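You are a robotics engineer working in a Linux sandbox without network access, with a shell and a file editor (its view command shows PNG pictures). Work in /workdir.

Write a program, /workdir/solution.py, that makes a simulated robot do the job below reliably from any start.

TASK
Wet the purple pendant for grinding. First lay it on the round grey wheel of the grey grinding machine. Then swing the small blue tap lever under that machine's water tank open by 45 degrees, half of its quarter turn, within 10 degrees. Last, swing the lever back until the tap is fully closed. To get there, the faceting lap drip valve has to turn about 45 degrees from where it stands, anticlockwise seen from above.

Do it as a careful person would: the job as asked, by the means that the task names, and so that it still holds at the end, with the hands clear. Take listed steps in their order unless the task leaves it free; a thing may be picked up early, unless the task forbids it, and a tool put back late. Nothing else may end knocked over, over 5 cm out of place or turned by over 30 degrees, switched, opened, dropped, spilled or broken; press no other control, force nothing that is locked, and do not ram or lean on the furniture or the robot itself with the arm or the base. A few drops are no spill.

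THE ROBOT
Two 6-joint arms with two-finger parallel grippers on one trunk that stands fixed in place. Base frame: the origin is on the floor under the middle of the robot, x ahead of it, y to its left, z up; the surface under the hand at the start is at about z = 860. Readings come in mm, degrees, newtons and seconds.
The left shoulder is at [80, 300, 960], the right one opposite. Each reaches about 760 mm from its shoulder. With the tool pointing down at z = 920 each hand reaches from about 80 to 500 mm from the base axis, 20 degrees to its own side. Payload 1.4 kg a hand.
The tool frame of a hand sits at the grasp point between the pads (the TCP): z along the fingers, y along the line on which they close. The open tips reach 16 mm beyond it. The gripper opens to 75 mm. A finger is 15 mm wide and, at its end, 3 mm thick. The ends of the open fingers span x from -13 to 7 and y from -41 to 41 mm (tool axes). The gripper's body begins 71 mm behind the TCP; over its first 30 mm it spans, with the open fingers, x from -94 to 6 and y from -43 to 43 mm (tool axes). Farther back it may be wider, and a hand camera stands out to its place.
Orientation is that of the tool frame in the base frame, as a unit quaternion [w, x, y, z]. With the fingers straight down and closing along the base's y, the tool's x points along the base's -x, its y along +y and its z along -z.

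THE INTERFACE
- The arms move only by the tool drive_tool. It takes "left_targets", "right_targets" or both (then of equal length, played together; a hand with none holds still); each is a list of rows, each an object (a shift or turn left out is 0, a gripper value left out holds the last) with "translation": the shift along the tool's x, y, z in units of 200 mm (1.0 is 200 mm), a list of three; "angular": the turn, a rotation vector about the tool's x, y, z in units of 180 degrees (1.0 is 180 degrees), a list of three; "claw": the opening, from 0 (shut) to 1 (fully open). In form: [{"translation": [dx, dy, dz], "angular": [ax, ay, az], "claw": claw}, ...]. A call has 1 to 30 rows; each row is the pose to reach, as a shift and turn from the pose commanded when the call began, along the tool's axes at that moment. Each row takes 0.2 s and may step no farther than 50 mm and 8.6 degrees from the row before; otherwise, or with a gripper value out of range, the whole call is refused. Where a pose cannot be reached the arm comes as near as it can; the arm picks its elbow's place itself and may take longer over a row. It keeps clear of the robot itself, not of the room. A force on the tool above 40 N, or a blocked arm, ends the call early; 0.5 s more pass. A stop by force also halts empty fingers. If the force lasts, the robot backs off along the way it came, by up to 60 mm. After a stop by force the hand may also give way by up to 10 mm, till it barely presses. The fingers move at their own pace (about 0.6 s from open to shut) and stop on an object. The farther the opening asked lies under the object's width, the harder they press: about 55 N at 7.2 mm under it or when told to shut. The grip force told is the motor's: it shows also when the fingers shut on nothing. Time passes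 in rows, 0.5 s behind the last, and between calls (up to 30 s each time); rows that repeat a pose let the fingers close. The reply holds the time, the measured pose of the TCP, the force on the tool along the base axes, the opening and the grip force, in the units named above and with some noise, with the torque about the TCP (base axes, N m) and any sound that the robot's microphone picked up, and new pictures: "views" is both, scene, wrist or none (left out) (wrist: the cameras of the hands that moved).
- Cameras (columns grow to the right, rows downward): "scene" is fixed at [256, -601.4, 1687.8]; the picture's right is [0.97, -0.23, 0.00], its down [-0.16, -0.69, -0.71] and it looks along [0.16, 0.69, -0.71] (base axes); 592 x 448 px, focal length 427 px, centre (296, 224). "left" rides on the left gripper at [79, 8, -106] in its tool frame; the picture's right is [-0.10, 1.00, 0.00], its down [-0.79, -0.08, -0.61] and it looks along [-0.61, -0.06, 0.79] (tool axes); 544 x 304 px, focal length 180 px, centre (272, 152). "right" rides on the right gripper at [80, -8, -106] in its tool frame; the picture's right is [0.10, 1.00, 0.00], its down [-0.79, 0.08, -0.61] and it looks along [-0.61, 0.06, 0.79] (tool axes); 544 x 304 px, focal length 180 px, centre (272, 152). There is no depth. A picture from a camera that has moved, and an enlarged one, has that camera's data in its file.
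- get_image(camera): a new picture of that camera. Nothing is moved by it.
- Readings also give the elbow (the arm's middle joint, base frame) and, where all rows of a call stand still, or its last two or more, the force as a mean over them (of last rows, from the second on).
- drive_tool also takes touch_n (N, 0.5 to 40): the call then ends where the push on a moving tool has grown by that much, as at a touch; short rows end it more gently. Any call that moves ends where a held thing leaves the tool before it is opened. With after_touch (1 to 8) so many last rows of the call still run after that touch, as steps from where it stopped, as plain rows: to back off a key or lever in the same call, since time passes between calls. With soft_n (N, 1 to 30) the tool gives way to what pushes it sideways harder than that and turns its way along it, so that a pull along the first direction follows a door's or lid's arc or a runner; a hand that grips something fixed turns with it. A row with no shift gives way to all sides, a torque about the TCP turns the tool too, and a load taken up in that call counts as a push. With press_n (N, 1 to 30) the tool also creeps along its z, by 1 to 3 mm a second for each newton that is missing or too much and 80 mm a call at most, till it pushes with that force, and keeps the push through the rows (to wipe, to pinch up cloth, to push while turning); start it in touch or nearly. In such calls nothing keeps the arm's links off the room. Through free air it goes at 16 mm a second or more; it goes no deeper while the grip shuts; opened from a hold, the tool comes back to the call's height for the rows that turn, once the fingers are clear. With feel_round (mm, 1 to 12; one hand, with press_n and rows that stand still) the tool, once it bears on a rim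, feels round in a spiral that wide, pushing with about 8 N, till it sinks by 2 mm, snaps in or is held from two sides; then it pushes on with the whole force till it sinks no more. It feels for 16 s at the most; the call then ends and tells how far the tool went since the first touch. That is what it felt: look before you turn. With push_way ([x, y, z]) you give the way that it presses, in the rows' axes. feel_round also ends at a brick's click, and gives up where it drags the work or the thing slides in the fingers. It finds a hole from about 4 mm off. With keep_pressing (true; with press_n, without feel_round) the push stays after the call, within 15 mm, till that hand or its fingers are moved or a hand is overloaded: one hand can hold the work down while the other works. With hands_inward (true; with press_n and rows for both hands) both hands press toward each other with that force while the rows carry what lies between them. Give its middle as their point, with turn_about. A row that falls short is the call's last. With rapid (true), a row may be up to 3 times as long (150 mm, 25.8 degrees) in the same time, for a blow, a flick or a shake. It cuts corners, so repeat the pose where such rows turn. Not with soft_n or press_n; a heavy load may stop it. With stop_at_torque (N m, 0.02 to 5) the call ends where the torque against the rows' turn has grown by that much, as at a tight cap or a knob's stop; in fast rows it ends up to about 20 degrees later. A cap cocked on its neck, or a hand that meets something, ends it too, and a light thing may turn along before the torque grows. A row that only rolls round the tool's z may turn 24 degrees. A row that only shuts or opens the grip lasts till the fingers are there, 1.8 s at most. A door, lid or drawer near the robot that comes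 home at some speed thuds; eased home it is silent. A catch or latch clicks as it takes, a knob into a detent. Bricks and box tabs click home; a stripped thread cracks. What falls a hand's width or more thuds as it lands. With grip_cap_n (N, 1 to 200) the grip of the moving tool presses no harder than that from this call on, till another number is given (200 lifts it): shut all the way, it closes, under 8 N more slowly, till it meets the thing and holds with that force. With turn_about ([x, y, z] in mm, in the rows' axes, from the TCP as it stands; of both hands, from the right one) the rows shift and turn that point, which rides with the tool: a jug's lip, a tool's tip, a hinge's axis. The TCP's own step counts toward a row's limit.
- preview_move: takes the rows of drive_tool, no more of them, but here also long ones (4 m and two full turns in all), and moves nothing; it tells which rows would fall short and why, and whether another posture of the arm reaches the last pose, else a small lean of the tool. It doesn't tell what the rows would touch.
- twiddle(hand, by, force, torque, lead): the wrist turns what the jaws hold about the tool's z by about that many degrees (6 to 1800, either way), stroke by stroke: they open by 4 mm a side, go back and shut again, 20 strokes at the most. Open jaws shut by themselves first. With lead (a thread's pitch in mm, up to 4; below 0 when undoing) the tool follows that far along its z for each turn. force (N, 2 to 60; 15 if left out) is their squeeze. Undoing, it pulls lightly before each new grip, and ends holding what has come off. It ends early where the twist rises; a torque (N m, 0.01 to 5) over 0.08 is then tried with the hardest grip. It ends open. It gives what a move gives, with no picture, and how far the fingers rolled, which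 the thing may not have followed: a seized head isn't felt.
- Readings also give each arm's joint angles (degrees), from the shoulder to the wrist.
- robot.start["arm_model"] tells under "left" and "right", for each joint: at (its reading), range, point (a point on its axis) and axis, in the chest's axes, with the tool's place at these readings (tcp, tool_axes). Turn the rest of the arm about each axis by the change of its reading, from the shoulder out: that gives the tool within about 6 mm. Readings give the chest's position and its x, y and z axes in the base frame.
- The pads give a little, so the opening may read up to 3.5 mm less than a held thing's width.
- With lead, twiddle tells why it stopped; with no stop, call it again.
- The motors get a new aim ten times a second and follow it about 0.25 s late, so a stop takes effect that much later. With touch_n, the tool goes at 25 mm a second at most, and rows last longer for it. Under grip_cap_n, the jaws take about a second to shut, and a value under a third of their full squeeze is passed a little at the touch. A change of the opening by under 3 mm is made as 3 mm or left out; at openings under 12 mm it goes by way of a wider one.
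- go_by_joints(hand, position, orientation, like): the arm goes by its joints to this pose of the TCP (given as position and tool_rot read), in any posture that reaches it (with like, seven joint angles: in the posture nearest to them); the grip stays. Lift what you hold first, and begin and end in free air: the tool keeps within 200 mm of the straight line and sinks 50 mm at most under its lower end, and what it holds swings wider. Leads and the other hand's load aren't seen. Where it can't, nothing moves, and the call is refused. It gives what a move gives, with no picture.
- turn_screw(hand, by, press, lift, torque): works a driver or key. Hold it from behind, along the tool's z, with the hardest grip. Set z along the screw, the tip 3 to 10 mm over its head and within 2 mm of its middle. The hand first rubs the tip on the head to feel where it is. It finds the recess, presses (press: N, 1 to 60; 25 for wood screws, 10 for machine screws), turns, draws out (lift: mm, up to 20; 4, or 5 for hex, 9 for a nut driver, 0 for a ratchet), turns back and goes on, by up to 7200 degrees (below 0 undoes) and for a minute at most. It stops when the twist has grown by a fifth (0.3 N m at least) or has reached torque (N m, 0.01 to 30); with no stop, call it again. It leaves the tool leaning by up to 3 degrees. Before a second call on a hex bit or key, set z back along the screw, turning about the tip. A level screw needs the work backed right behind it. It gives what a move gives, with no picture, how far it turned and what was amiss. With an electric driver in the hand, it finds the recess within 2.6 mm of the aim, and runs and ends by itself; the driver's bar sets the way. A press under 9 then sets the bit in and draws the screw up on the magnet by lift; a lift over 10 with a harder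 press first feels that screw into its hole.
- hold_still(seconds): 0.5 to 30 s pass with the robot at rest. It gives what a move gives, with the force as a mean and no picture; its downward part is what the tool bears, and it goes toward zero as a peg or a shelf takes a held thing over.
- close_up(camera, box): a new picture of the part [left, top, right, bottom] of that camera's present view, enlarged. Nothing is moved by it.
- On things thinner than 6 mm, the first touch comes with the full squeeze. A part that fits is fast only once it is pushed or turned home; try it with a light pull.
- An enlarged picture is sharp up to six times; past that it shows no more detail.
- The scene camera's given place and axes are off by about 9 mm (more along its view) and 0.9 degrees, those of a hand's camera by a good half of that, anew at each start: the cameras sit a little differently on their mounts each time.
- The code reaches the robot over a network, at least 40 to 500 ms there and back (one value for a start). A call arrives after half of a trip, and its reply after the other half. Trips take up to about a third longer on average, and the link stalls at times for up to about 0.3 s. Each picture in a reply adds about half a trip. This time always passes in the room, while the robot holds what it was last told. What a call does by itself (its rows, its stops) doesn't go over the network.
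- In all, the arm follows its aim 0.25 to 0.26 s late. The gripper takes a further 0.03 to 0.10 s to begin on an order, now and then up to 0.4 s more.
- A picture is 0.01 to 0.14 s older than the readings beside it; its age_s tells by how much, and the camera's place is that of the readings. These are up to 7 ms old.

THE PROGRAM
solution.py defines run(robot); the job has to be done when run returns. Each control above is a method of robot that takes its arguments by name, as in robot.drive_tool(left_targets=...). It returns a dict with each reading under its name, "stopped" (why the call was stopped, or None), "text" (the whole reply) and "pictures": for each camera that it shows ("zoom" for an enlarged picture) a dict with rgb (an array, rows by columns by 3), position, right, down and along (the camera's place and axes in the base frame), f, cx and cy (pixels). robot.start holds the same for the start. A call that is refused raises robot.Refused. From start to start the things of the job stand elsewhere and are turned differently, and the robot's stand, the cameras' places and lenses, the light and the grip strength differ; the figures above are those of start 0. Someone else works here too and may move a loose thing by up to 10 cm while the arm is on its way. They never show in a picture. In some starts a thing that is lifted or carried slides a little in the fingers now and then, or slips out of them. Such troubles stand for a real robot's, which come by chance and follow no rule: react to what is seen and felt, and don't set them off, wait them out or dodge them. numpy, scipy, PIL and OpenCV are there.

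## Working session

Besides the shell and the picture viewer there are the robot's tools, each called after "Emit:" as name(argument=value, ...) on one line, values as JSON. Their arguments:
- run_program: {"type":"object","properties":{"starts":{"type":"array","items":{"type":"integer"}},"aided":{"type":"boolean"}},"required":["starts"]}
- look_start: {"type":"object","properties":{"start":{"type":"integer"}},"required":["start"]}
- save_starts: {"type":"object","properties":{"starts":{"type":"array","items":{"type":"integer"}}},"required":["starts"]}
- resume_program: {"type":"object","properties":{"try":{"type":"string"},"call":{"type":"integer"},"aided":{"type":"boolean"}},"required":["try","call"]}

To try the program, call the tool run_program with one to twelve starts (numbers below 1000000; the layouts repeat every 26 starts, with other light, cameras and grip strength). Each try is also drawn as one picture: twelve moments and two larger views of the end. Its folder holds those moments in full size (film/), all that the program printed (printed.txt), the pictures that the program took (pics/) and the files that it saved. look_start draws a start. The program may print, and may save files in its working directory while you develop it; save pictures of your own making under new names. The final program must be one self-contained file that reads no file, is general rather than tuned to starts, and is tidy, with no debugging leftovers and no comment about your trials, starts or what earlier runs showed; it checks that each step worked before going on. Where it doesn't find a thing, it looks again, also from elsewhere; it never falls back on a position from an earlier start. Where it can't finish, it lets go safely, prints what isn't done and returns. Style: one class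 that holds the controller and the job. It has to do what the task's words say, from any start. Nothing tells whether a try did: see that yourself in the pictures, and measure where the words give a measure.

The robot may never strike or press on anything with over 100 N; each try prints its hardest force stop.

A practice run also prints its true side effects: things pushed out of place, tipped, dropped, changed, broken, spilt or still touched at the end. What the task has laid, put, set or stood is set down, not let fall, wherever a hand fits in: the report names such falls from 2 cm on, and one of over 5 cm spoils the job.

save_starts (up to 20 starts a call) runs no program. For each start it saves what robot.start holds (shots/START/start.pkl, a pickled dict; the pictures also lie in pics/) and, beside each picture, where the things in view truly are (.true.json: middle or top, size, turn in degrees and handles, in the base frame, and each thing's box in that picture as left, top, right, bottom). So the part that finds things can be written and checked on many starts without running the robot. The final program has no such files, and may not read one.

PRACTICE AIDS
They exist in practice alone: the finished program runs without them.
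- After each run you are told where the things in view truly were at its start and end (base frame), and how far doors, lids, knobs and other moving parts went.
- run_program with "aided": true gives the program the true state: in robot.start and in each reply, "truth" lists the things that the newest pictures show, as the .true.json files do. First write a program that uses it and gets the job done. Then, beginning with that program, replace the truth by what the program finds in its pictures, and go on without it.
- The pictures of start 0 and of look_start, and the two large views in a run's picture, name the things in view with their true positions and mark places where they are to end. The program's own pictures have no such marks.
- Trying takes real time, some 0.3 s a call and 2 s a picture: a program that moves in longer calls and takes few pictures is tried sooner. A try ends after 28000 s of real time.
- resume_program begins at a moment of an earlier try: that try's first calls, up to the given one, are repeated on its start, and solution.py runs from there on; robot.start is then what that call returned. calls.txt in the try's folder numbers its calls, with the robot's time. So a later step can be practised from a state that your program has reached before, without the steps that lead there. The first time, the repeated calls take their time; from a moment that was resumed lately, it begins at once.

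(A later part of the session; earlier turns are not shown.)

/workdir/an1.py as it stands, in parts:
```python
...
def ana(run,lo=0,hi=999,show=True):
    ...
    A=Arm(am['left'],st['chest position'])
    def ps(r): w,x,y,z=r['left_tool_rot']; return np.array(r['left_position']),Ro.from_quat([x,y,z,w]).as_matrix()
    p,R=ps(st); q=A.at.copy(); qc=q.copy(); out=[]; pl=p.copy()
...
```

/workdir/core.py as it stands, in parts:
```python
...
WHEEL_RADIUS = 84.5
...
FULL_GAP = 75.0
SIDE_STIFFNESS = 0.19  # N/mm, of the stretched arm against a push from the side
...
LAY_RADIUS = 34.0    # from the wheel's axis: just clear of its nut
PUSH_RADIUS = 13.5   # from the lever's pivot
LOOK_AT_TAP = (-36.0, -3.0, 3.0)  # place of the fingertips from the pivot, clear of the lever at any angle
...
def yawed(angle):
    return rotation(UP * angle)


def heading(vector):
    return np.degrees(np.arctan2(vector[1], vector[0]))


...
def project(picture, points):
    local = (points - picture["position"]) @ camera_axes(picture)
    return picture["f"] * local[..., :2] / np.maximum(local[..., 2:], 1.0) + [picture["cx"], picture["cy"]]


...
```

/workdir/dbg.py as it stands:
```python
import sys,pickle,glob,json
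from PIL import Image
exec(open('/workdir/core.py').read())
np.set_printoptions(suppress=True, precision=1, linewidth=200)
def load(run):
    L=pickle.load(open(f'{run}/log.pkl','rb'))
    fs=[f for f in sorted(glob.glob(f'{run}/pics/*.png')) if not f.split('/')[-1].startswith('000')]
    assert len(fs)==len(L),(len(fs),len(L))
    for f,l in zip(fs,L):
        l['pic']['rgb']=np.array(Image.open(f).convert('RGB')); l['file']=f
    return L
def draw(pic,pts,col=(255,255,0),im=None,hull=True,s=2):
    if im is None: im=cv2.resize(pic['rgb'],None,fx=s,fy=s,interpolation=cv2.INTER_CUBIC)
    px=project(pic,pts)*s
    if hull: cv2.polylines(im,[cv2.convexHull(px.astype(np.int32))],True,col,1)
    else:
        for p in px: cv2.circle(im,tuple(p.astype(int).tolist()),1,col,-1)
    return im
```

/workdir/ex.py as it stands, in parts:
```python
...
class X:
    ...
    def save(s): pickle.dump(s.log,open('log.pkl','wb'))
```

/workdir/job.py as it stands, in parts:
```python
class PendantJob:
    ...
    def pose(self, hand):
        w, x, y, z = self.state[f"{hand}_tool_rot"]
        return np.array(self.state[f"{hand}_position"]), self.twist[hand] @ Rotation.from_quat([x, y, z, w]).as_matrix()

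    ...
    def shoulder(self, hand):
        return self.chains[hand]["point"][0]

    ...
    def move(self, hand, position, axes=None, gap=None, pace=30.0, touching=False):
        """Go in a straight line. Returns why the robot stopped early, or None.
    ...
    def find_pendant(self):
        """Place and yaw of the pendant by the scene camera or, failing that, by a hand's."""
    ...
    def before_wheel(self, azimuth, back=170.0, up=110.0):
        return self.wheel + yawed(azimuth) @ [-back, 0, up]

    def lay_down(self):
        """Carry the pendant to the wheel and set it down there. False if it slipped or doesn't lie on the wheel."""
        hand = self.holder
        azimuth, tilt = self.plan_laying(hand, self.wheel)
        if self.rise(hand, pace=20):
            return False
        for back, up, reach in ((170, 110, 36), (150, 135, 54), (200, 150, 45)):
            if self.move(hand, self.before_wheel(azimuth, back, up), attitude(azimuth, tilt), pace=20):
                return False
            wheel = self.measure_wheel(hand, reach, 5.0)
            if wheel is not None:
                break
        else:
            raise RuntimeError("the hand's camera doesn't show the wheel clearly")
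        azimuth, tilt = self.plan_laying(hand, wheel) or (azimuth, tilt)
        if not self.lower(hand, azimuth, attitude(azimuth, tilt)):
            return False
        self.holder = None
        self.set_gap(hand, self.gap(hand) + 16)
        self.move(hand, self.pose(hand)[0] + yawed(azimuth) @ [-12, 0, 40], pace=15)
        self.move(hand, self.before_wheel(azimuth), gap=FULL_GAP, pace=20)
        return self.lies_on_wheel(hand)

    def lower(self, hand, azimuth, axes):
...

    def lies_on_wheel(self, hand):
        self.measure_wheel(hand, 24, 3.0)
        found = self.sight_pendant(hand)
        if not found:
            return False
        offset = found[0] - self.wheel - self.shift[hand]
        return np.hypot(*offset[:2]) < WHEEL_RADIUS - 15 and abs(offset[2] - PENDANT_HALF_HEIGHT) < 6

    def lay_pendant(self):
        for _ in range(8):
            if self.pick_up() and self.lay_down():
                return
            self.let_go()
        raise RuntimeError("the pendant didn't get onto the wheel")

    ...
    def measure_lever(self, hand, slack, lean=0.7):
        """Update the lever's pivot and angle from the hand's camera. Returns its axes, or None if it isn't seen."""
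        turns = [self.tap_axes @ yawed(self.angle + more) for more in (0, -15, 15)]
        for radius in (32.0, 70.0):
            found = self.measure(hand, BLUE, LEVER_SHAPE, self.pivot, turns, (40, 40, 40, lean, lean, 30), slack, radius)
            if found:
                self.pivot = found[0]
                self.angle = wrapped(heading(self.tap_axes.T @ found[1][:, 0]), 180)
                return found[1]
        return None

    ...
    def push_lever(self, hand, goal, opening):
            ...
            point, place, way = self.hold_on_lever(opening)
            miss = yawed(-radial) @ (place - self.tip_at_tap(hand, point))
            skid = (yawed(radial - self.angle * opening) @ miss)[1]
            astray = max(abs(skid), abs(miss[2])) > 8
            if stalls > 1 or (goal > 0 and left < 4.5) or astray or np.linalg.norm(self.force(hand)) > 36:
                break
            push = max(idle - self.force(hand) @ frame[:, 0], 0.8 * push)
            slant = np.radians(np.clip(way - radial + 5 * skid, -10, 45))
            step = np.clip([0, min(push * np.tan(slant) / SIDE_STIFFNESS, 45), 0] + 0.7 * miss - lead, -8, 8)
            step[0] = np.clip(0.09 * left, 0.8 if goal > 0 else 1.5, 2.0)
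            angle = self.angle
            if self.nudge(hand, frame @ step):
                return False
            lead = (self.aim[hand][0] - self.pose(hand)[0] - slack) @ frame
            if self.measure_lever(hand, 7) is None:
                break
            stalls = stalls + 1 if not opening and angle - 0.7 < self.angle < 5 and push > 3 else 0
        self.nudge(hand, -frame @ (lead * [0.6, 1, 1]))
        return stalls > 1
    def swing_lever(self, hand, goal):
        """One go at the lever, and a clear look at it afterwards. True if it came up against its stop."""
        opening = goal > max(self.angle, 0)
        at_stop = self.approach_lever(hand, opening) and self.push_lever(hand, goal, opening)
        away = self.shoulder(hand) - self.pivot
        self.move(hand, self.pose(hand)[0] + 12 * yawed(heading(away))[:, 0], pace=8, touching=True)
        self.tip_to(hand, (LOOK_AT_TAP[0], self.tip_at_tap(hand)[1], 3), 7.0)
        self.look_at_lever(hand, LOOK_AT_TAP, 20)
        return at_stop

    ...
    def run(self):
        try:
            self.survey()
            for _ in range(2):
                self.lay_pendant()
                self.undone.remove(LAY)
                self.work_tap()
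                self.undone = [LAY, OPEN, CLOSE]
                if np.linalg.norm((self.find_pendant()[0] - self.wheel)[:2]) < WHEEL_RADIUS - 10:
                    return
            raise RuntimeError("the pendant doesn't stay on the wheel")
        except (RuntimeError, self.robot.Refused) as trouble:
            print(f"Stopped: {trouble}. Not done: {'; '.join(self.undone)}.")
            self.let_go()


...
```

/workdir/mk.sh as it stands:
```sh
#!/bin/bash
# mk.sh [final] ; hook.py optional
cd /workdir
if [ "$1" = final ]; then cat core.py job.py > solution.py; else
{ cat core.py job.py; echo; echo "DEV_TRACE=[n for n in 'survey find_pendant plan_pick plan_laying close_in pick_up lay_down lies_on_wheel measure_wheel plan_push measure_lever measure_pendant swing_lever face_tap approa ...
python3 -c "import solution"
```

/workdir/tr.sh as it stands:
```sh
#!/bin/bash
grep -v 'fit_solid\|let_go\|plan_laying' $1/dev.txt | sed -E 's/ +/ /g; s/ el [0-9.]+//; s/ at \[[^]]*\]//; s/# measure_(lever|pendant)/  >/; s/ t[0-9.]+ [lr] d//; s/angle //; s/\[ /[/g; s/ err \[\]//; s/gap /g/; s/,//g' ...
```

```bash
cd /workdir && grep -n PUSH_RADIUS core_v1.py; ./tr.sh runs/015_start109 | sed '/plan_push/q' | cut -c1-230
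```

```text
59:PUSH_RADIUS = 13.0   # from the lever's pivot

 c1 [0. 0. 93.] err [-1.7 0.1 -1.1] F [0.0 0.1 -2.0] g75.0 
 c2 [-0.8 -0.2 61.9] err [-0.8 -0.3 2. ] F [2.5 0.7 2.6] g75.0 
 c3 [-0.1 -0.2 95.1] err [-0.5 -0.2 -0.3] F [-6.2 0.6 -3.2] g75.0 
 c4 [-0.9 0.5 61.8] err [-0.7 -0.1 2. ] F [3.2 -0.7 2.6] g75.0 
 c5 [-102.2 -164.4 -3. ] err [-0.7 1.4 0.8] F [1.0 0.6 0.5] g75.0 
 spot_machine pic 0 ([655.3 6.4 954. ] 357.00)
 fit_wheel pic 1 ([653.5 -1.2 953.2] R[-0.7 -0.1 0. ] 1.00)
# survey [653.5 -1.2 954. ] yaw -1.9 lift 0.8 sticks [array([405.9 -227.4 968. ]) array([500.8 -229.3 968. ])]  > ([326.1 -169.5 869.8] R[-0.4 0.4 37.9]) 
# find_pendant ([326.1 -169.5 869.8] 37.89) 
# plan_pick (left -74.61 45.00) 
 fit_fingers pic 5 ([303.2 296.8 1048. ] R[-179.6 45.5 -179.9] 0.69)
 c12 [1.1 -0.1 0.1] err [0.4 0. -1.2] F [-1.7 0.8 -1.4] g75.0 
 fit_fingers pic 6 ([305.5 297. 1047.4] R[-179.7 30.1 -179.9] 0.78)
 c14 [-1.8 -0. 0.8] err [-1.1 -0.1 1.5] F [0.9 -0.8 1.2] g75.0 
 fit_fingers pic 7 ([300.2 296.7 1047.7] R[-179.3 60.9 -179.6] 0.86)
 c16 [-5.4 -385. -23.4] err [0.9 -0.3 0.1] F [-1.5 1.8 -1.0] g64.0   > centre-tip [83.7 2.1 -122. ]
 c20 [17.5 -52.8 -80. ] err [-0.2 1.6 -1.5] F [-0.3 1.2 3.2] g64.0   > centre-tip [27.5 -12.7 -44.7]
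 c22 [-0.6 -28.5 -24.6] err [-0.5 0.1 0.7] F [-2.1 4.5 1.0] g64.0   > centre-tip [4. -4.6 -14.4]
 c24 [-5.5 -1.4 -20.1] err [-1.1 0.1 -0.4] F [0.2 2.2 1.4] g64.0   > centre-tip [0.2 -0. 0.4]
 c26 [0.7 0.7 -7.7] err [1. -1. 1.5] F [0.1 0.2 1.2] g64.0 
 c27 [-0. 0. -3.] F [-0.5 1.5 4.2] g63.9   > centre-tip [-2.2 -0.8 6.6]
# close_in True 
 c29 [0. 0. 0.] F [-0.3 0.2 3.0] g36.0 
 c30 [-1.5 -5.5 42.3] err [-1.3 0.7 -5.4] F [1.0 -0.5 -3.4] g36.0 
# pick_up True 
 c31 [-2. 1.9 104.3] err [0.4 0. -2. ] F [0.0 0.8 -2.3] g36.0 
 c32 [180.4 220.5 44.5] err [-2.8 -0.3 11.3] F [-0.5 0.1 -0.5] g36.0 
 fit_wheel pic 15 ([667.9 19.6 983.5] R[-0.8 -5. 0. ] 1.00)
# measure_wheel [659.1 21. 967.7]   > centre-tip [-3.2 0.1 6.4]
 c35 [135.7 -11.6 -65.8] err [-1.5 1.3 -5.9] F [-10.4 5.1 -4.9] g36.0 
 fit_wheel pic 17 ([660.6 5. 967.3] R[0.6 0.6 -0. ] 0.82)
# measure_wheel [661. 4.5 968.1]   > centre-tip [-3.1 -0. 6.4]
 c38 [1.1 -19.6 -15.5] err [-0.9 -0.1 3.3] F [-6.8 3.5 -3.8] g36.0   > centre-tip [-3.2 0. 6.6]
 c40 [1. 1.2 -15.3] err [4. -2. 2.7] F [6.4 -2.6 4.8] g36.0 
# lower True 
 c41 [0. 0. 0.] F [5.1 -2.6 3.3] g52.0 
 c42 [-6.9 4.1 46.8] err [-1.1 0.7 -0.7] F [-10.8 6.1 -4.4] g52.0 
 c43 [-122. 45.7 40.1] err [1.9 -1.3 2.8] F [4.8 -2.0 4.4] g75.0 
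 fit_wheel pic 20 ([587.4 31.7 1028.8] R[-7.4 5.8 -0.3] 0.14)
# measure_wheel   > centre-tip [120.2 22.9 -97.8]
# lies_on_wheel False 
# lay_down False   > 
 c49 [-204.3 395.3 -27.4] err [-0.6 -0.7 -0.6] F [0.6 -1.0 0.2] g75.0 
 c50 [3.7 -1.7 -0.6] err [-0.5 0.4 -4.3] F [-0.9 0.8 -2.3] g75.0   > ([629.9 16.8 962.1] R[-0.8 0.3 -4.6]) 
# find_pendant ([629.9 16.8 962.1] -4.62) 
# plan_pick (right 17.88 51.00) 
 fit_fingers pic 27 ([300.9 -469.6 1038.5] R[-179.9 44.6 145.1] 0.88)
 c54 [248. 458.8 -18.4] err [3.2 0.2 3.8] F [-4.0 -4.7 -2.6] g64.0   > centre-tip [85.7 22.1 -41.1]
 c58 [51.4 38.1 6.4] err [-0.7 0.2 -5.5] F [-8.3 -5.1 -2.8] g64.0   > centre-tip [31. -7.3 -31. ]
 c60 [26.1 -1.4 -20.3] err [-2.9 -1.7 1.3] F [-3.0 -0.6 -0.3] g64.0   > centre-tip [8.2 -5.6 -23.6]
 c62 [5.6 -4.2 -19.5] err [-4.4 -2.8 -1.9] F [4.6 3.0 0.7] g64.0 
 c63 [-0.1 1.9 -4.3] err [-2.6 -1.4 3. ] F [-5.2 -3.1 -0.5] g64.0 
 c64 [-0.6 0. 4.5] err [-4.1 -1.7 2.4] F [2.2 1.9 0.5] g64.0 
 c65 [1.2 -1.9 -2.3] err [-3.6 -2.5 -4.3] F [-8.6 -3.6 -1.7] g64.0   > centre-tip [2.5 0.3 2.7]
 c67 [1.9 1.5 -12.7] err [0.3 -0.1 3.3] F [-1.8 -1.2 0.1] g64.0 
 c68 [0. -0. -3.] F [2.5 2.9 1.9] g64.0   > centre-tip [-2.8 -0.7 6. ]
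# close_in True 
 c70 [0. 0. 0.] F [7.7 5.9 3.9] g36.3 
 c71 [-2.9 -0.6 37.3] err [-8.5 -4.3 -11. ] F [6.1 3.6 1.3] g36.3 
# pick_up True 
 c72 [-11.7 -6.3 11.2] err [-11.6 -5.8 -10.4] F [11.7 6.6 3.0] g36.3 
 c73 [-115.8 -98. 50.9] err [2. 1.2 1.2] F [3.1 3.1 1.6] g36.3 
 fit_wheel pic 35 ([652.7 23.7 962.2] R[0.4 -0.7 -0. ] 1.00)
# measure_wheel [651.5 23. 959.8]   > centre-tip [-3.9 0. 6. ]
 c76 [115.6 86.5 -66.2] err [-2.8 -1.6 -4.1] F [-3.3 -2.2 -0.9] g36.3 
 fit_wheel pic 37 ([661.9 20.3 969.9] R[0.8 -1.1 -0. ] 0.77)
# measure_wheel [661.2 19.9 968.7]   > centre-tip [-3.6 -0. 6. ]
 c79 [10.9 -7.8 -1.3] err [-2. 0. -4.1] F [7.9 5.4 1.7] g36.3   > centre-tip [-3.7 0. 6. ]
 c81 [0.9 -0. -6.2] err [-0.5 -1.9 -2. ] F [7.7 5.2 1.9] g36.3 
# lower True 
 c82 [0. 0. 0.] F [5.1 2.5 3.1] g52.4 
 c83 [-10.4 -4.6 34.1] err [-0.4 -0. 0.3] F [-7.4 -4.2 -3.9] g52.4 
 c84 [-114.7 -79.7 40.8] err [0.3 -0.5 1.9] F [5.6 3.2 2.6] g75.0 
 fit_wheel pic 40 ([649.9 20.6 956.1] R[-0.9 0.8 -0. ] 1.00)
# measure_wheel [651.4 22.4 959.9]   > centre-tip [137.6 28.5 -83.3]
# lies_on_wheel True 
# lay_down True 
# plan_push (left R[110. 0. 76.1]) 
```

```bash
cd /workdir && ls runs/015_start109 runs/015_start109/pics | head -80; cat runs/015_start109/printed.txt
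```

```text
runs/015_start109:
calls.txt
dev.txt
film
film.png
log.pkl
mov.pkl
pics
printed.txt
solution.py

runs/015_start109/pics:
000_left.json
000_left.png
000_right.json
000_right.png
000_scene.json
000_scene.png
008_scene.json
008_scene.png
009_zoom.json
009_zoom.png
010_zoom.json
010_zoom.png
011_scene.json
011_scene.png
012_zoom.json
012_zoom.png
013_zoom.json
013_zoom.png
015_zoom.json
015_zoom.png
017_zoom.json
017_zoom.png
020_scene.json
020_scene.png
021_left.json
021_left.png
022_zoom.json
022_zoom.png
024_zoom.json
024_zoom.png
026_zoom.json
026_zoom.png
029_zoom.json
029_zoom.png
032_zoom.json
032_zoom.png
039_zoom.json
039_zoom.png
040_zoom.json
040_zoom.png
042_zoom.json
042_zoom.png
043_zoom.json
043_zoom.png
046_zoom.json
046_zoom.png
052_zoom.json
052_zoom.png
053_left.json
053_left.png
054_zoom.json
054_zoom.png
055_scene.json
055_scene.png
056_zoom.json
056_zoom.png
060_scene.json
060_scene.png
061_zoom.json
061_zoom.png
062_zoom.json
062_zoom.png
065_scene.json
065_scene.png
066_right.json
066_right.png
067_zoom.json
067_zoom.png
```

```bash
cd /workdir && cat showfit.py; python3 -c "
from PIL import Image
a=[Image.open('runs/015_start109/pics/%s.png'%n) for n in ('052_zoom','053_left','054_zoom','039_zoom')]
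W=Image.new('RGB',(1088,608))
for i,x in enumerate(a): W.paste(x.resize((544,304)),((i%2)*544,(i//2)*304))
W.save('a.png')"; ./tr.sh runs/015_start107 | sed '/plan_push/q' | cut -c1-230
```

```text
# showfit.py run pic pic ...  : overlay the fits recorded in dev.txt
exec(open('/workdir/dbg.py').read())
import re
run=sys.argv[1]; L=load(run); txt=open(run+'/dev.txt').read()
ims=[]
for k in map(int,sys.argv[2:]):
    p=L[k]['pic']; im=p['rgb'].copy()
    for m in re.finditer(r'(fit_\w+) pic %d \(\[(.*?)\], R\[(.*?)\], ([\d.]+)'%k,txt):
        c=np.array(m[2].split(),float); R=Rotation.from_euler('xyz',np.array(m[3].split(),float),degrees=True).as_matrix()
        if m[1]=='fit_solid':
            blue=sum(b[0] for b in blobs(p,BLUE)[:1])>sum(b[0] for b in blobs(p,PURPLE)[:1]) and c[2]>1000
            draw(p,c+(LEVER_SHAPE if blue else PENDANT_SHAPE)@R.T,im=im,s=1)
            b=blobs(p,BLUE if blue else PURPLE,40,1.3)
            if b:
                for q in convex_outline(p,b[0][2])[::3]: cv2.circle(im,tuple(q.astype(int).tolist()),0,(0,255,0),-1)
        elif m[1]=='fit_wheel': draw(p,c+ring(WHEEL_RADIUS,100)@R.T,im=im,s=1,hull=False)
    if L[k]['cam']!='scene' and L[k]['state']:
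        h=L[k]['cam']; st=L[k]['state']; w,x,y,z=st[h+'_tool_rot']; R=Rotation.from_quat([x,y,z,w]).as_matrix()
        for sd in (1,-1):
            e=(FINGER_EDGE+[0,st[h+'_finger_gap']/2,0])*[1,sd,1]
            cv2.polylines(im,[project(p,st[h+'_position']+e@R.T).astype(np.int32)],False,(255,0,0),1)
    cv2.putText(im,str(k),(5,20),0,0.7,(255,255,255),2)
    ims.append(np.pad(im,((0,448-im.shape[0]),(0,592-im.shape[1]),(0,0)))[:(448 if any(L[int(a)]['cam']=='scene' for a in sys.argv[2:]) else 304)])
n=min(3,len(ims)) if len(ims)!=4 else 2
while len(ims)%n: ims.append(ims[0]*0)
Image.fromarray(np.vstack([np.hstack(ims[i:i+n]) for i in range(0,len(ims),n)])).save('a.png')

 c1 [0. 0. 93.3] err [-1.6 -0.8 -1. ] F [-0.3 0.9 -3.4] g75.0 
 c2 [-0.8 -0.1 61.8] err [-1.7 -0.5 2.3] F [1.1 -0.1 2.4] g75.0 
 c3 [-0.1 0.2 94.9] err [-2.7 0.1 -1. ] F [-1.1 0.3 -1.8] g75.0 
 c4 [-0.8 -0.5 61.7] err [-1.9 0.8 1.1] F [2.3 0.8 1.9] g75.0 
 c5 [-101.2 -166.3 -2.4] err [-2.5 -0.1 0.4] F [0.0 1.1 -0.3] g75.0 
 spot_machine pic 0 ([652.6 41.7 954. ] 0.00)
 fit_wheel pic 1 ([651.2 3.3 981.3] R[1.2 0.5 0. ] 1.00)
# survey [651.2 3.3 954. ] yaw -0.1 lift -27.3 sticks [array([279.5 273.1 968. ])]  > ([407.1 -30.9 869.9] R[1. 0.1 23.3]) 
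# find_pendant ([407.1 -30.9 869.9] 23.33) 
# plan_pick (left 0.83 45.00) 
 fit_fingers pic 5 ([318.3 301.5 1041.1] R[-179.5 45.6 -179.9] 0.88)
 c12 [11. -333.2 -23.3] err [-0.9 0.5 -0.9] F [-1.1 4.6 -2.6] g64.0   > centre-tip [88.1 -0.6 -129.4]
 c16 [61.5 4. -87.7] err [-1.2 0.1 -1. ] F [-0.4 0.5 2.2] g64.0   > centre-tip [28.2 -0.1 -46.8]
 c18 [22.9 0.9 -32.4] err [0. 0.4 1.6] F [-0.8 -0.2 1.8] g64.0   > centre-tip [4. -1.2 -16.1]
 c20 [3.9 -0.5 -15.3] err [-1.5 2.4 -4.1] F [-2.3 1.5 0.5] g64.0 
 c21 [4.1 -5.7 16. ] err [-0.1 0. -0.8] F [-0.1 -0.7 -2.1] g64.0   > centre-tip [0.7 -0.3 1.6]
 c23 [-2.5 4.2 -20.2] err [1.1 -1.9 2.2] F [-0.5 -0.7 1.5] g64.0 
 c24 [-0. 0. -3.] F [-0.2 -2.7 3.8] g64.0 
 c25 [-0. 0. -3.] F [-0.2 -1.2 5.3] g64.0   > centre-tip [-1.9 2.2 6.3]
# close_in True 
 c27 [0. 0. 0.] F [0.3 -0.1 4.0] g36.0 
 c28 [3.6 -3.3 44. ] err [0. -0.3 -2.5] F [1.3 -2.3 -2.1] g36.0 
# pick_up True 
 c29 [-1.4 1.5 112.5] err [0.4 0.8 0.3] F [-0.7 0.2 -2.5] g36.0 
 c30 [90.5 112.8 41.1] err [-1.6 -0.8 7. ] F [-3.2 0.4 -1.3] g36.0 
 fit_wheel pic 13 ([659.8 14.4 960.1] R[1.1 -0.3 -0. ] 1.00)
# measure_wheel [659.1 12.2 960.4]   > centre-tip [-2.5 0.1 6.6]
 c33 [126.6 -47.8 -68.7] err [-0.1 1.8 2. ] F [-10.7 4.2 -3.1] g36.0 
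 fit_wheel pic 15 ([665.6 7.4 975.7] R[-0.8 -1.6 0.1] 0.81)
# measure_wheel [664.7 7.8 974.2]   > centre-tip [-2.5 0. 6.7]
 c36 [5.1 -9.2 -9.6] err [-0.3 0.7 -9.1] F [2.3 -1.2 2.3] g36.0 
 c37 [-0. 0.1 12.6] err [0.4 0.8 -7.4] F [3.8 -1.0 -0.5] g36.0 
 c38 [-2.8 0.1 4.4] err [-0.8 1. 14.1] F [2.0 -1.3 1.2] g36.0 
 c39 [3.4 -0.6 -10.8] err [1.3 -0.4 3.2] F [-9.4 4.9 -3.5] g36.0   > centre-tip [-2.5 0. 6.7]
 c41 [-1.1 -0.2 -5.6] err [1.5 -1.2 -2.3] F [5.3 -2.2 0.8] g36.0 
# lower True 
 c42 [0. 0. 0.] F [-1.3 2.1 -1.2] g52.0 
 c43 [-11.7 6.5 34.4] err [-1.3 1.2 -3.7] F [-1.4 1.1 0.2] g52.0 
 c44 [-120.6 46.6 38. ] err [2. -0.7 -1.4] F [7.2 -2.2 4.2] g75.0 
 fit_wheel pic 18 ([643.5 19.2 954.1] R[2.2 0.8 0.2] 0.62)
# measure_wheel [645. 15.2 958.4]   > centre-tip [132.2 10.4 -76. ]
# lies_on_wheel False 
# lay_down False   > ([624.1 21.3 963.7] R[0.7 0.6 -4.1]) 
# find_pendant ([624.1 21.3 963.7] -4.05) 
# plan_pick (left -26.55 45.00) 
 c50 [47.5 -14.3 -44.8] err [-1. -0.8 2.4] F [-6.1 1.7 -2.4] g64.0   > centre-tip [86.8 11.8 -37.7]
 c54 [58. -15.7 9.1] err [-1.2 1.1 -2. ] F [-11.1 4.2 -4.9] g64.0   > centre-tip [26.9 -0.8 -45.2]
 c56 [19.6 -13. -30. ] err [-2.7 -0.4 0.7] F [-7.1 4.0 -4.0] g64.0   > centre-tip [7. -2.3 -14.8]
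 c58 [1.5 -4.2 -16.3] err [-0.5 1. 2.9] F [-2.7 1.9 -0.3] g64.0   > centre-tip [1.1 -1.3 -2.8]
 c60 [0.9 -1.2 -11.7] err [3.5 -1. 1.4] F [7.4 -2.3 4.5] g64.0 
 c61 [-0. -0. -3.] F [6.1 -3.0 3.9] g64.0   > centre-tip [-5.7 -2. 6.7]
# close_in True 
 c63 [0. 0. 0.] F [3.7 -1.5 3.0] g36.0 
 c64 [3.4 -2.4 31.2] err [-1.1 0.8 0.2] F [-10.3 5.7 -3.7] g36.0 
# pick_up True 
 c65 [-5.3 2.8 20.3] err [-4.7 2.9 -9.9] F [-8.1 3.3 -4.4] g36.0 
 c66 [-125.2 50.1 49.7] err [1.7 -1.5 -2.8] F [5.0 -2.4 1.9] g36.0 
 fit_wheel pic 30 ([657.7 9. 961.3] R[-0. -0. 0.] 1.00)
# measure_wheel [657.7 9.1 961.3]   > centre-tip [-6.1 0.1 6.6]
 c69 [126.2 -49.8 -70.8] err [-3.5 1. -5. ] F [-9.9 4.2 -3.1] g36.0 
 fit_wheel pic 32 ([665.3 6.9 977.5] R[-0.9 -1.8 0.1] 0.76)
# measure_wheel [664.5 7.3 975.9]   > centre-tip [-6.5 0. 6.7]
 c72 [8.7 -3.4 -2.1] err [-2.4 -0.2 -1.7] F [-3.7 1.2 -0.7] g36.0   > centre-tip [-6.4 0.1 6.7]
 c74 [1.2 0.1 5. ] err [-1.9 0.5 -0.6] F [8.6 -4.7 2.7] g36.0 
# lower True 
 c75 [0. 0. 0.] F [7.6 -3.7 2.0] g52.0 
 c76 [-15.5 5.5 22.7] err [-3.4 0.5 -6.1] F [-8.7 3.6 -3.8] g52.0 
 c77 [-121.9 47.5 46.4] err [2.5 -1.3 7.5] F [7.3 -3.0 3.5] g75.0 
 fit_wheel pic 35 ([654.6 10.3 957.6] R[0.7 1.8 0. ] 1.00)
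# measure_wheel [658. 9. 963.2]   > centre-tip [132.9 9.1 -82.3]
# lies_on_wheel True 
# lay_down True 
# plan_push (left R[110. 0. 77.9]) 
```

View /workdir/a.png

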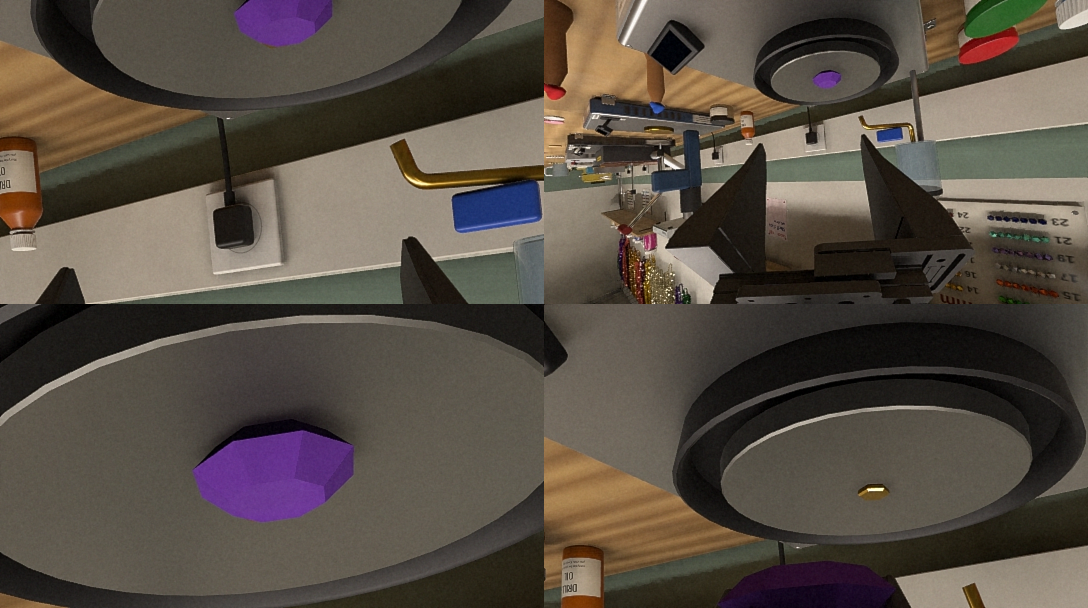

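```bash
cd /workdir && cat dbg.py; cat > t11.py <<'E'
exec(open('/workdir/dbg.py').read())
import json
run='runs/015_start109'; L=load(run)
for k in range(14,24):
    e=L[k]; p=e['pic']
    if e['cam']=='scene': continue
    w=np.array([661,4.5,968.1])
    st=e['state']; q=st['left_tool_rot']; R=Rotation.from_quat([*q[1:],q[0]])
    print(k,e['tag'],'pos',np.array(p['position']).round(1),'along',np.round(p['along'],3),'f %.0f'%p['f'],p['cx'],p['cy'],project(p,w).round(),R.as_euler('xyz',degrees=True).round(1),st['left_joint angles'],p.get('age_s'))
for n in ('052_zoom','053_left','039_zoom'): print(open(run+'/pics/'+n+'.json').read()[:400].replace('\n',''))
E
python3 t11.py; grep -n "" runs/015_start109/calls.txt | sed -n 38,48p | cut -c1-200
```

```text
import sys,pickle,glob,json
from PIL import Image
exec(open('/workdir/core.py').read())
np.set_printoptions(suppress=True, precision=1, linewidth=200)
def load(run):
    L=pickle.load(open(f'{run}/log.pkl','rb'))
    fs=[f for f in sorted(glob.glob(f'{run}/pics/*.png')) if not f.split('/')[-1].startswith('000')]
    assert len(fs)==len(L),(len(fs),len(L))
    for f,l in zip(fs,L):
        l['pic']['rgb']=np.array(Image.open(f).convert('RGB')); l['file']=f
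    return L
def draw(pic,pts,col=(255,255,0),im=None,hull=True,s=2):
    if im is None: im=cv2.resize(pic['rgb'],None,fx=s,fy=s,interpolation=cv2.INTER_CUBIC)
    px=project(pic,pts)*s
    if hull: cv2.polylines(im,[cv2.convexHull(px.astype(np.int32))],True,col,1)
    else:
        for p in px: cv2.circle(im,tuple(p.astype(int).tolist()),1,col,-1)
    return im
14 left c28 pos [278.3 -47.2 905.7] along [ 0.3 -0.9 -0.1] f 594 291.8 168.5 [3875.  556.] [-173.4   50.2  116.6] [58.5, 30.0, 0.0, 99.0, 1.3, 79.7, -3.3] 0.038
15 left c33 pos [ 369.9   96.  1079.8] along [ 0.9 -0.4 -0.1] f 552 279.7 319.4 [298. 159.] [-169.9   48.2  170.1] [31.2, 17.2, 0.0, 74.2, 40.0, 95.9, 14.1] 0.031
16 left c34 pos [ 370.7   95.9 1090.8] along [ 0.9 -0.3 -0.2] f 601 285.4 167.0 [310.  27.] [-169.9   48.2  170.1] [31.2, 17.2, 0.0, 74.2, 40.0, 95.9, 14.1] 0.051
17 left c36 pos [ 513.2  100.2 1021.8] along [ 0.9 -0.5 -0.2] f 353 280.8 209.9 [246. 161.] [-172.5   49.4  161.1] [23.7, 50.6, 0.0, 37.4, 42.2, 86.1, 3.0] 0.027
18 left c37 pos [ 513.1  100.4 1019.8] along [ 0.9 -0.5 -0.1] f 590 288.4 171.7 [231.  87.] [-172.5   49.4  161.1] [23.7, 50.6, 0.0, 37.4, 42.2, 86.1, 3.0] 0.05
19 left c39 pos [ 516.    83.4 1009.4] along [ 0.9 -0.5 -0.1] f 590 288.4 171.7 [281. 104.] [-172.7   49.9  160.6] [25.3, 53.5, 0.0, 34.7, 41.6, 87.3, 3.8] 0.054
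20 left c44 pos [ 391.1  132.9 1076.9] along [ 0.9 -0.5 -0.1] f 601 252.0 297.3 [272. 152.] [-172.6   50.8  160.5] [26.6, 15.1, 0.0, 80.3, 33.4, 88.1, 4.5] 0.027
21 left c45 pos [ 391.1  132.9 1076.9] along [ 0.9 -0.5 -0.1] f 180 272.0 152.0 [278. 108.] [-172.6   50.8  160.5] [26.6, 15.1, 0.0, 80.3, 33.4, 88.1, 4.5] 0.03
22 left c46 pos [ 391.1  132.9 1076.9] along [ 0.9 -0.5 -0.1] f 1013 210.1 563.0 [244. 317.] [-172.6   50.8  160.5] [26.6, 15.1, 0.0, 80.3, 33.4, 88.1, 4.5] 0.053
{"position": [384.6, 132.9, 1069.9], "right": [0.4804, 0.877, -0.0049], "down": [0.0214, -0.0061, 0.9998], "along": [0.8768, -0.4804, -0.0217], "f": 601.0, "cx": 252.0, "cy": 297.3, "age_s": 0.027}
{"position": [384.8, 132.7, 1070.1], "right": [0.4804, 0.877, -0.0048], "down": [0.0203, -0.0057, 0.9998], "along": [0.8768, -0.4805, -0.0206], "f": 179.9, "cx": 272.0, "cy": 152.0, "age_s": 0.03}
{"position": [364.5, 96.1, 1084.3], "right": [0.3605, 0.9318, -0.0434], "down": [0.0726, 0.0183, 0.9972], "along": [0.93, -0.3626, -0.0611], "f": 552.4, "cx": 279.7, "cy": 319.4, "age_s": 0.031}
38:38 44.4 s drive_tool
39:39 44.5 s close_up
40:40 46.1 s drive_tool
41:41 47.7 s drive_tool
42:42 49.2 s drive_tool
43:43 51.6 s drive_tool
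44:44 51.7 s close_up
45:45 52.0 s get_image
46:46 52.0 s close_up
47:47 52.2 s get_image
48:48 52.3 s close_up
```

```bash
cd /workdir && python3 - <<'E'
s=open('job.py').read()
old=s[s.index("    def lies_on_wheel(self, hand):"):s.index("    def lay_pendant(self):")]
s=s.replace(old,'''    def lies_on_wheel(self):
        return np.linalg.norm((self.find_pendant()[0] - self.wheel)[:2]) < WHEEL_RADIUS - 15

''')
s=s.replace('''        self.move(hand, self.before_wheel(azimuth), gap=FULL_GAP, pace=20)
        return self.lies_on_wheel(hand)
''','''        self.move(hand, self.before_wheel(azimuth), gap=FULL_GAP, pace=20)
        return self.lies_on_wheel()
''')
s=s.replace('''                if np.linalg.norm((self.find_pendant()[0] - self.wheel)[:2]) < WHEEL_RADIUS - 10:
''','''                if self.lies_on_wheel():
''')
s=s.replace('''            step = np.clip([0, min(push * np.tan(slant) / SIDE_STIFFNESS, 45), 0] + 0.7 * miss - lead, -8, 8)
            step[0] = np.clip(0.09 * left, 0.8 if goal > 0 else 1.5, 2.0)
''','''            stride = np.clip(0.045 * left, 0.8, 2.0) if goal > 0 else 1.8
            step = [0, min(push * np.tan(slant) / SIDE_STIFFNESS, 45), 0] + 0.7 * miss - lead
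            step = np.append(stride, np.clip(step[1:], -8, min(5 * stride, 8)))
''')
s=s.replace('''        away = self.shoulder(hand) - self.pivot
        self.move(hand, self.pose(hand)[0] + 12 * yawed(heading(away))[:, 0], pace=8, touching=True)
''','''        self.move(hand, self.pose(hand)[0] - 13 * self.tap_axes[:, 0], pace=8, touching=True)
''')
s=s.replace("for radius in (32.0, 70.0):","for radius in (32.0, 70.0, 120.0)[:2 + (slack > 50)]:")
open('job.py','w').write(s)
s=open('core.py').read()
s=s.replace("PUSH_RADIUS = 13.5 ","PUSH_RADIUS = 14.0 ")
open('core.py','w').write(s)
E
./mk.sh
```

```text
(no output)
```

Emit:
run_program(starts=[110,114,117,118,119,120,121,124,125,129,112,123], aided=true)

```text
start 110: the program ran to its end; ended at 173 s after 140 calls; force stops 0; side effects: none; picture: runs/016_start110/film.png
truly, at the start (base frame, mm): dull pendant middle [400.0, 122.0, 867.0], turned -109.0 degrees; faceting lap wheel middle [660.0, 110.0, 947.0], turned to 0.0 degrees (shut 0.0, open 360.0); faceting lap drip valve middle [725.0, 185.0, 1045.0], turned to 0.0 degrees (shut 0.0, open 90.0); dop stick middle [410.0, -115.0, 918.0], turned 90.0 degrees; faceting lap power switch middle [478.0, 220.0, 946.0], turned to -28.0 degrees (shut -28.0, open 28.0); bead drill power switch middle [488.0, -470.0, 926.0], turned to -28.0 degrees (shut -28.0, open 28.0); dop stick middle [505.0, -115.0, 918.0], turned 90.0 degrees; dull pendant middle [410.0, 527.0, 867.0], turned 90.0 degrees; dull pendant middle [505.0, 527.0, 867.0], turned 90.0 degrees; machine bench second drawer middle [457.0, 50.0, 755.0], slid to 0.0 (shut 0.0, open 320.0); coolant bottle middle [644.0, 355.0, 921.0], turned -90.0 degrees; drill bits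 tin middle [742.0, -355.0, 887.0], turned -78.0 degrees; dull pendant middle [505.0, 587.0, 867.0], turned 90.0 degrees; coolant cap middle [644.0, 355.0, 978.0], turned -90.0 degrees; fine grit tin middle [742.0, 335.0, 887.0], turned -112.0 degrees; drill oil bottle middle [840.0, -355.0, 921.0], turned -97.0 degrees
truly, at the end (base frame, mm): dull pendant middle [629.0, 122.0, 961.0], turned -82.0 degrees; faceting lap wheel middle [660.0, 110.0, 947.0], turned to 2.8 degrees (shut 0.0, open 360.0); faceting lap drip valve middle [725.0, 185.0, 1045.0], turned to 0.0 degrees (shut 0.0, open 90.0); faceting lap power switch middle [478.0, 220.0, 946.0], turned to -28.0 degrees (shut -28.0, open 28.0); bead drill power switch middle [488.0, -470.0, 926.0], turned to -28.0 degrees (shut -28.0, open 28.0); dull pendant middle [410.0, 527.0, 867.0], turned 90.0 degrees; coolant cap middle [644.0, 355.0, 978.0], turned -90.0 degrees; dull pendant middle [505.0, 527.0, 867.0], turned 90.0 degrees; coolant bottle middle [644.0, 355.0, 921.0], turned -90.0 degrees; bead drill ram middle [620.0, -550.0, 1055.0], slid to -0.0 (shut 0.0, open 35.0); bead drill chuck middle [620.0, -550.0, 998.0], turned to 0.0 degrees (shut 0.0, open 360.0); shell disc middle [410.0, -745.0, 863.0], turned 90.0 degrees; bead drill lever middle [584.0, -623.0, 1193.0], turned to -0.0 degrees (shut 0.0, open 60.0); dull pendant middle [505.0, 587.0, 867.0], turned 90.0 degrees; machine bench second drawer middle [457.0, 50.0, 755.0], slid to 0.0 (shut 0.0, open 320.0); dop stick middle [410.0, -115.0, 918.0], turned 90.0 degrees
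truly, parts that move: faceting lap wheel turns from 0 (shut) to 360 (open) degrees: 0 at the start, 0 to 2.8 on the way, 2.8 at the end; faceting lap drip valve turns from 0 (shut) to 90 (open) degrees: 0 at the start, 0 to 44 on the way, 0 at the end; faceting lap power switch turns from -28 (shut) to 28 (open) degrees: -28 at the start, -28 to -28 on the way, -28 at the end; bead drill power switch turns from -28 (shut) to 28 (open) degrees: -28 at the start, -28 to -28 on the way, -28 at the end; machine bench second drawer slides from 0 (shut) to 320 (open) mm: 0 at the start, 0 to 0 on the way, 0 at the end; bead drill ram slides from 0 (shut) to 35 (open) mm: -0 at the start, -0 to -0 on the way, -0 at the end; bead drill lever turns from 0 (shut) to 60 (open) degrees: -0 at the start, -0 to -0 on the way, -0 at the end; bead drill chuck turns from 0 (shut) to 360 (open) degrees: 0 at the start, 0 to 0 on the way, 0 at the end

start 114: the program ran to its end; ended at 132 s after 134 calls; force stops 0; side effects: none; picture: runs/016_start114/film.png
truly, at the start (base frame, mm): dull pendant middle [336.0, -204.0, 867.0], turned 48.0 degrees; faceting lap wheel middle [660.0, 10.0, 947.0], turned to 0.0 degrees (shut 0.0, open 360.0); faceting lap drip valve middle [725.0, 85.0, 1045.0], turned to 0.0 degrees (shut 0.0, open 90.0); dull pendant middle [410.0, 229.0, 867.0], turned 90.0 degrees; dop stick middle [410.0, -215.0, 918.0], turned 90.0 degrees; dull pendant middle [505.0, 289.0, 867.0], turned 90.0 degrees; dull pendant middle [505.0, 229.0, 867.0], turned 90.0 degrees; dop stick middle [505.0, -215.0, 918.0], turned 90.0 degrees; faceting lap power switch middle [478.0, 120.0, 946.0], turned to -28.0 degrees (shut -28.0, open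 28.0); coolant bottle middle [644.0, 255.0, 921.0], turned -90.0 degrees; coolant cap middle [644.0, 255.0, 978.0], turned -90.0 degrees; machine bench second drawer middle [457.0, -50.0, 755.0], slid to 0.0 (shut 0.0, open 320.0); fine grit tin middle [742.0, 235.0, 887.0], turned -112.0 degrees; drill bits tin middle [742.0, -455.0, 887.0], turned -78.0 degrees; faceting lap cord middle [800.0, -168.0, 883.0]; bead drill chuck middle [620.0, -650.0, 998.0], turned to 0.0 degrees (shut 0.0, open 360.0)
truly, at the end (base frame, mm): dull pendant middle [632.0, 23.0, 961.0], turned 92.0 degrees; faceting lap wheel middle [660.0, 10.0, 947.0], turned to -3.0 degrees (shut 0.0, open 360.0); faceting lap drip valve middle [725.0, 85.0, 1045.0], turned to 0.0 degrees (shut 0.0, open 90.0); faceting lap power switch middle [478.0, 120.0, 946.0], turned to -28.0 degrees (shut -28.0, open 28.0); dull pendant middle [505.0, 229.0, 867.0], turned 90.0 degrees; bead drill power switch middle [488.0, -570.0, 926.0], turned to -28.0 degrees (shut -28.0, open 28.0); coolant cap middle [644.0, 255.0, 978.0], turned -90.0 degrees; dop stick middle [410.0, -215.0, 918.0], turned 90.0 degrees; coolant bottle middle [644.0, 255.0, 921.0], turned -90.0 degrees; dop stick middle [505.0, -215.0, 918.0], turned 90.0 degrees; bead drill ram middle [620.0, -650.0, 1055.0], slid to -0.0 (shut 0.0, open 35.0); bead drill chuck middle [620.0, -650.0, 998.0], turned to 0.0 degrees (shut 0.0, open 360.0); bead drill lever middle [584.0, -723.0, 1193.0], turned to -0.0 degrees (shut 0.0, open 60.0); fine grit tin middle [742.0, 235.0, 887.0], turned -112.0 degrees; shell disc middle [410.0, -845.0, 863.0], turned 90.0 degrees
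truly, parts that move: faceting lap wheel turns from 0 (shut) to 360 (open) degrees: 0 at the start, -3 to 0.1 on the way, -3 at the end; faceting lap drip valve turns from 0 (shut) to 90 (open) degrees: 0 at the start, 0 to 42.9 on the way, 0 at the end; faceting lap power switch turns from -28 (shut) to 28 (open) degrees: -28 at the start, -28 to -28 on the way, -28 at the end; machine bench second drawer slides from 0 (shut) to 320 (open) mm: 0 at the start, 0 to 0 on the way, 0 at the end; bead drill chuck turns from 0 (shut) to 360 (open) degrees: 0 at the start, 0 to 0 on the way, 0 at the end; bead drill ram slides from 0 (shut) to 35 (open) mm: -0 at the start, -0 to -0 on the way, -0 at the end; bead drill lever turns from 0 (shut) to 60 (open) degrees: -0 at the start, -0 to -0 on the way, -0 at the end; bead drill power switch turns from -28 (shut) to 28 (open) degrees: -28 at the start, -28 to -28 on the way, -28 at the end

start 117: the program ran to its end; ended at 143 s after 132 calls; force stops 0; side effects: none; picture: runs/016_start117/film.png
truly, at the start (base frame, mm): dull pendant middle [484.0, 293.0, 867.0], turned -171.0 degrees; faceting lap wheel middle [672.0, 474.0, 947.0], turned to 0.0 degrees (shut 0.0, open 360.0); faceting lap drip valve middle [665.0, 573.0, 1045.0], turned to 0.0 degrees (shut 0.0, open 90.0); dull pendant middle [297.0, 629.0, 867.0], turned 135.0 degrees; dull pendant middle [272.0, 520.0, 867.0], turned 135.0 degrees; dull pendant middle [339.0, 587.0, 867.0], turned 135.0 degrees; bead tumbler start button middle [96.0, 803.0, 928.0], slid to -0.0 (shut 0.0, open 6.0); bead tumbler timer dial middle [54.0, 846.0, 932.0], turned to 0.0 degrees (shut 0.0, open 180.0); coolant cap middle [487.0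, 636.0, 978.0], turned -45.0 degrees; bead tumbler power switch middle [2.0, 886.0, 936.0], turned to -28.0 degrees (shut -28.0, open 28.0); bead tumbler sprung bowl middle [216.0, 951.0, 983.0], slid to 0.0 (shut 0.0, open 4.0); bead tumbler lid middle [212.0, 947.0, 1040.0], turned to -0.0 degrees (shut 0.0, open 100.0); bead tumbler cord middle [427.0, 916.0, 883.0]; fine grit tin middle [571.0, 691.0, 887.0], turned -67.0 degrees
truly, at the end (base frame, mm): dull pendant middle [640.0, 466.0, 961.0], turned 173.0 degrees; faceting lap wheel middle [672.0, 474.0, 947.0], turned to 0.0 degrees (shut 0.0, open 360.0); faceting lap drip valve middle [665.0, 573.0, 1045.0], turned to 0.0 degrees (shut 0.0, open 90.0); faceting lap power switch middle [466.0, 423.0, 946.0], turned to -28.0 degrees (shut -28.0, open 28.0); dull pendant middle [272.0, 520.0, 867.0], turned 135.0 degrees; dull pendant middle [339.0, 587.0, 867.0], turned 135.0 degrees; machine bench second drawer middle [571.0, 288.0, 755.0], slid to 0.0 (shut 0.0, open 320.0); coolant cap middle [487.0, 636.0, 978.0], turned -45.0 degrees; dop stick middle [654.0, 138.0, 918.0], turned 135.0 degrees; dull pendant middle [297.0, 629.0, 867.0], turned 135.0 degrees; coolant bottle middle [487.0, 636.0, 921.0], turned -45.0 degrees; dop stick middle [721.0, 205.0, 918.0], turned 135.0 degrees
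truly, parts that move: faceting lap wheel turns from 0 (shut) to 360 (open) degrees: 0 at the start, 0 to 0 on the way, 0 at the end; faceting lap drip valve turns from 0 (shut) to 90 (open) degrees: 0 at the start, 0 to 43.8 on the way, 0 at the end; bead tumbler start button slides from 0 (shut) to 6 (open) mm: -0 at the start, -0 to -0 on the way, -0 at the end; bead tumbler timer dial turns from 0 (shut) to 180 (open) degrees: 0 at the start, 0 to 0 on the way, 0 at the end; bead tumbler power switch turns from -28 (shut) to 28 (open) degrees: -28 at the start, -28 to -28 on the way, -28 at the end; bead tumbler sprung bowl slides from 0 (shut) to 4 (open) mm: 0 at the start, 0 to 0 on the way, 0 at the end; bead tumbler lid turns from 0 (shut) to 100 (open) degrees: -0 at the start, -0 to -0 on the way, -0 at the end; machine bench second drawer slides from 0 (shut) to 320 (open) mm: 0 at the start, 0 to 0 on the way, 0 at the end

start 118: the program ran to its end; ended at 139 s after 136 calls; force stops 0; side effects: none; picture: runs/016_start118/film.png
truly, at the start (base frame, mm): dull pendant middle [414.0, 58.0, 867.0], turned 166.0 degrees; faceting lap wheel middle [660.0, 110.0, 947.0], turned to 0.0 degrees (shut 0.0, open 360.0); faceting lap drip valve middle [725.0, 185.0, 1045.0], turned to 0.0 degrees (shut 0.0, open 90.0); dull pendant middle [410.0, 298.0, 867.0], turned 90.0 degrees; dop stick middle [410.0, -115.0, 918.0], turned 90.0 degrees; bead drill power switch middle [488.0, -470.0, 926.0], turned to -28.0 degrees (shut -28.0, open 28.0); faceting lap power switch middle [478.0, 220.0, 946.0], turned to -28.0 degrees (shut -28.0, open 28.0); dull pendant middle [505.0, 298.0, 867.0], turned 90.0 degrees; dull pendant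 middle [505.0, 358.0, 867.0], turned 90.0 degrees; dop stick middle [505.0, -115.0, 918.0], turned 90.0 degrees; machine bench second drawer middle [457.0, 50.0, 755.0], slid to 0.0 (shut 0.0, open 320.0); coolant bottle middle [644.0, 355.0, 921.0], turned -90.0 degrees; drill bits tin middle [742.0, -355.0, 887.0], turned -78.0 degrees; bead drill chuck middle [620.0, -550.0, 998.0], turned to 0.0 degrees (shut 0.0, open 360.0); coolant cap middle [644.0, 355.0, 978.0], turned -90.0 degrees; bead drill ram middle [620.0, -550.0, 1055.0], slid to -0.0 (shut 0.0, open 35.0)
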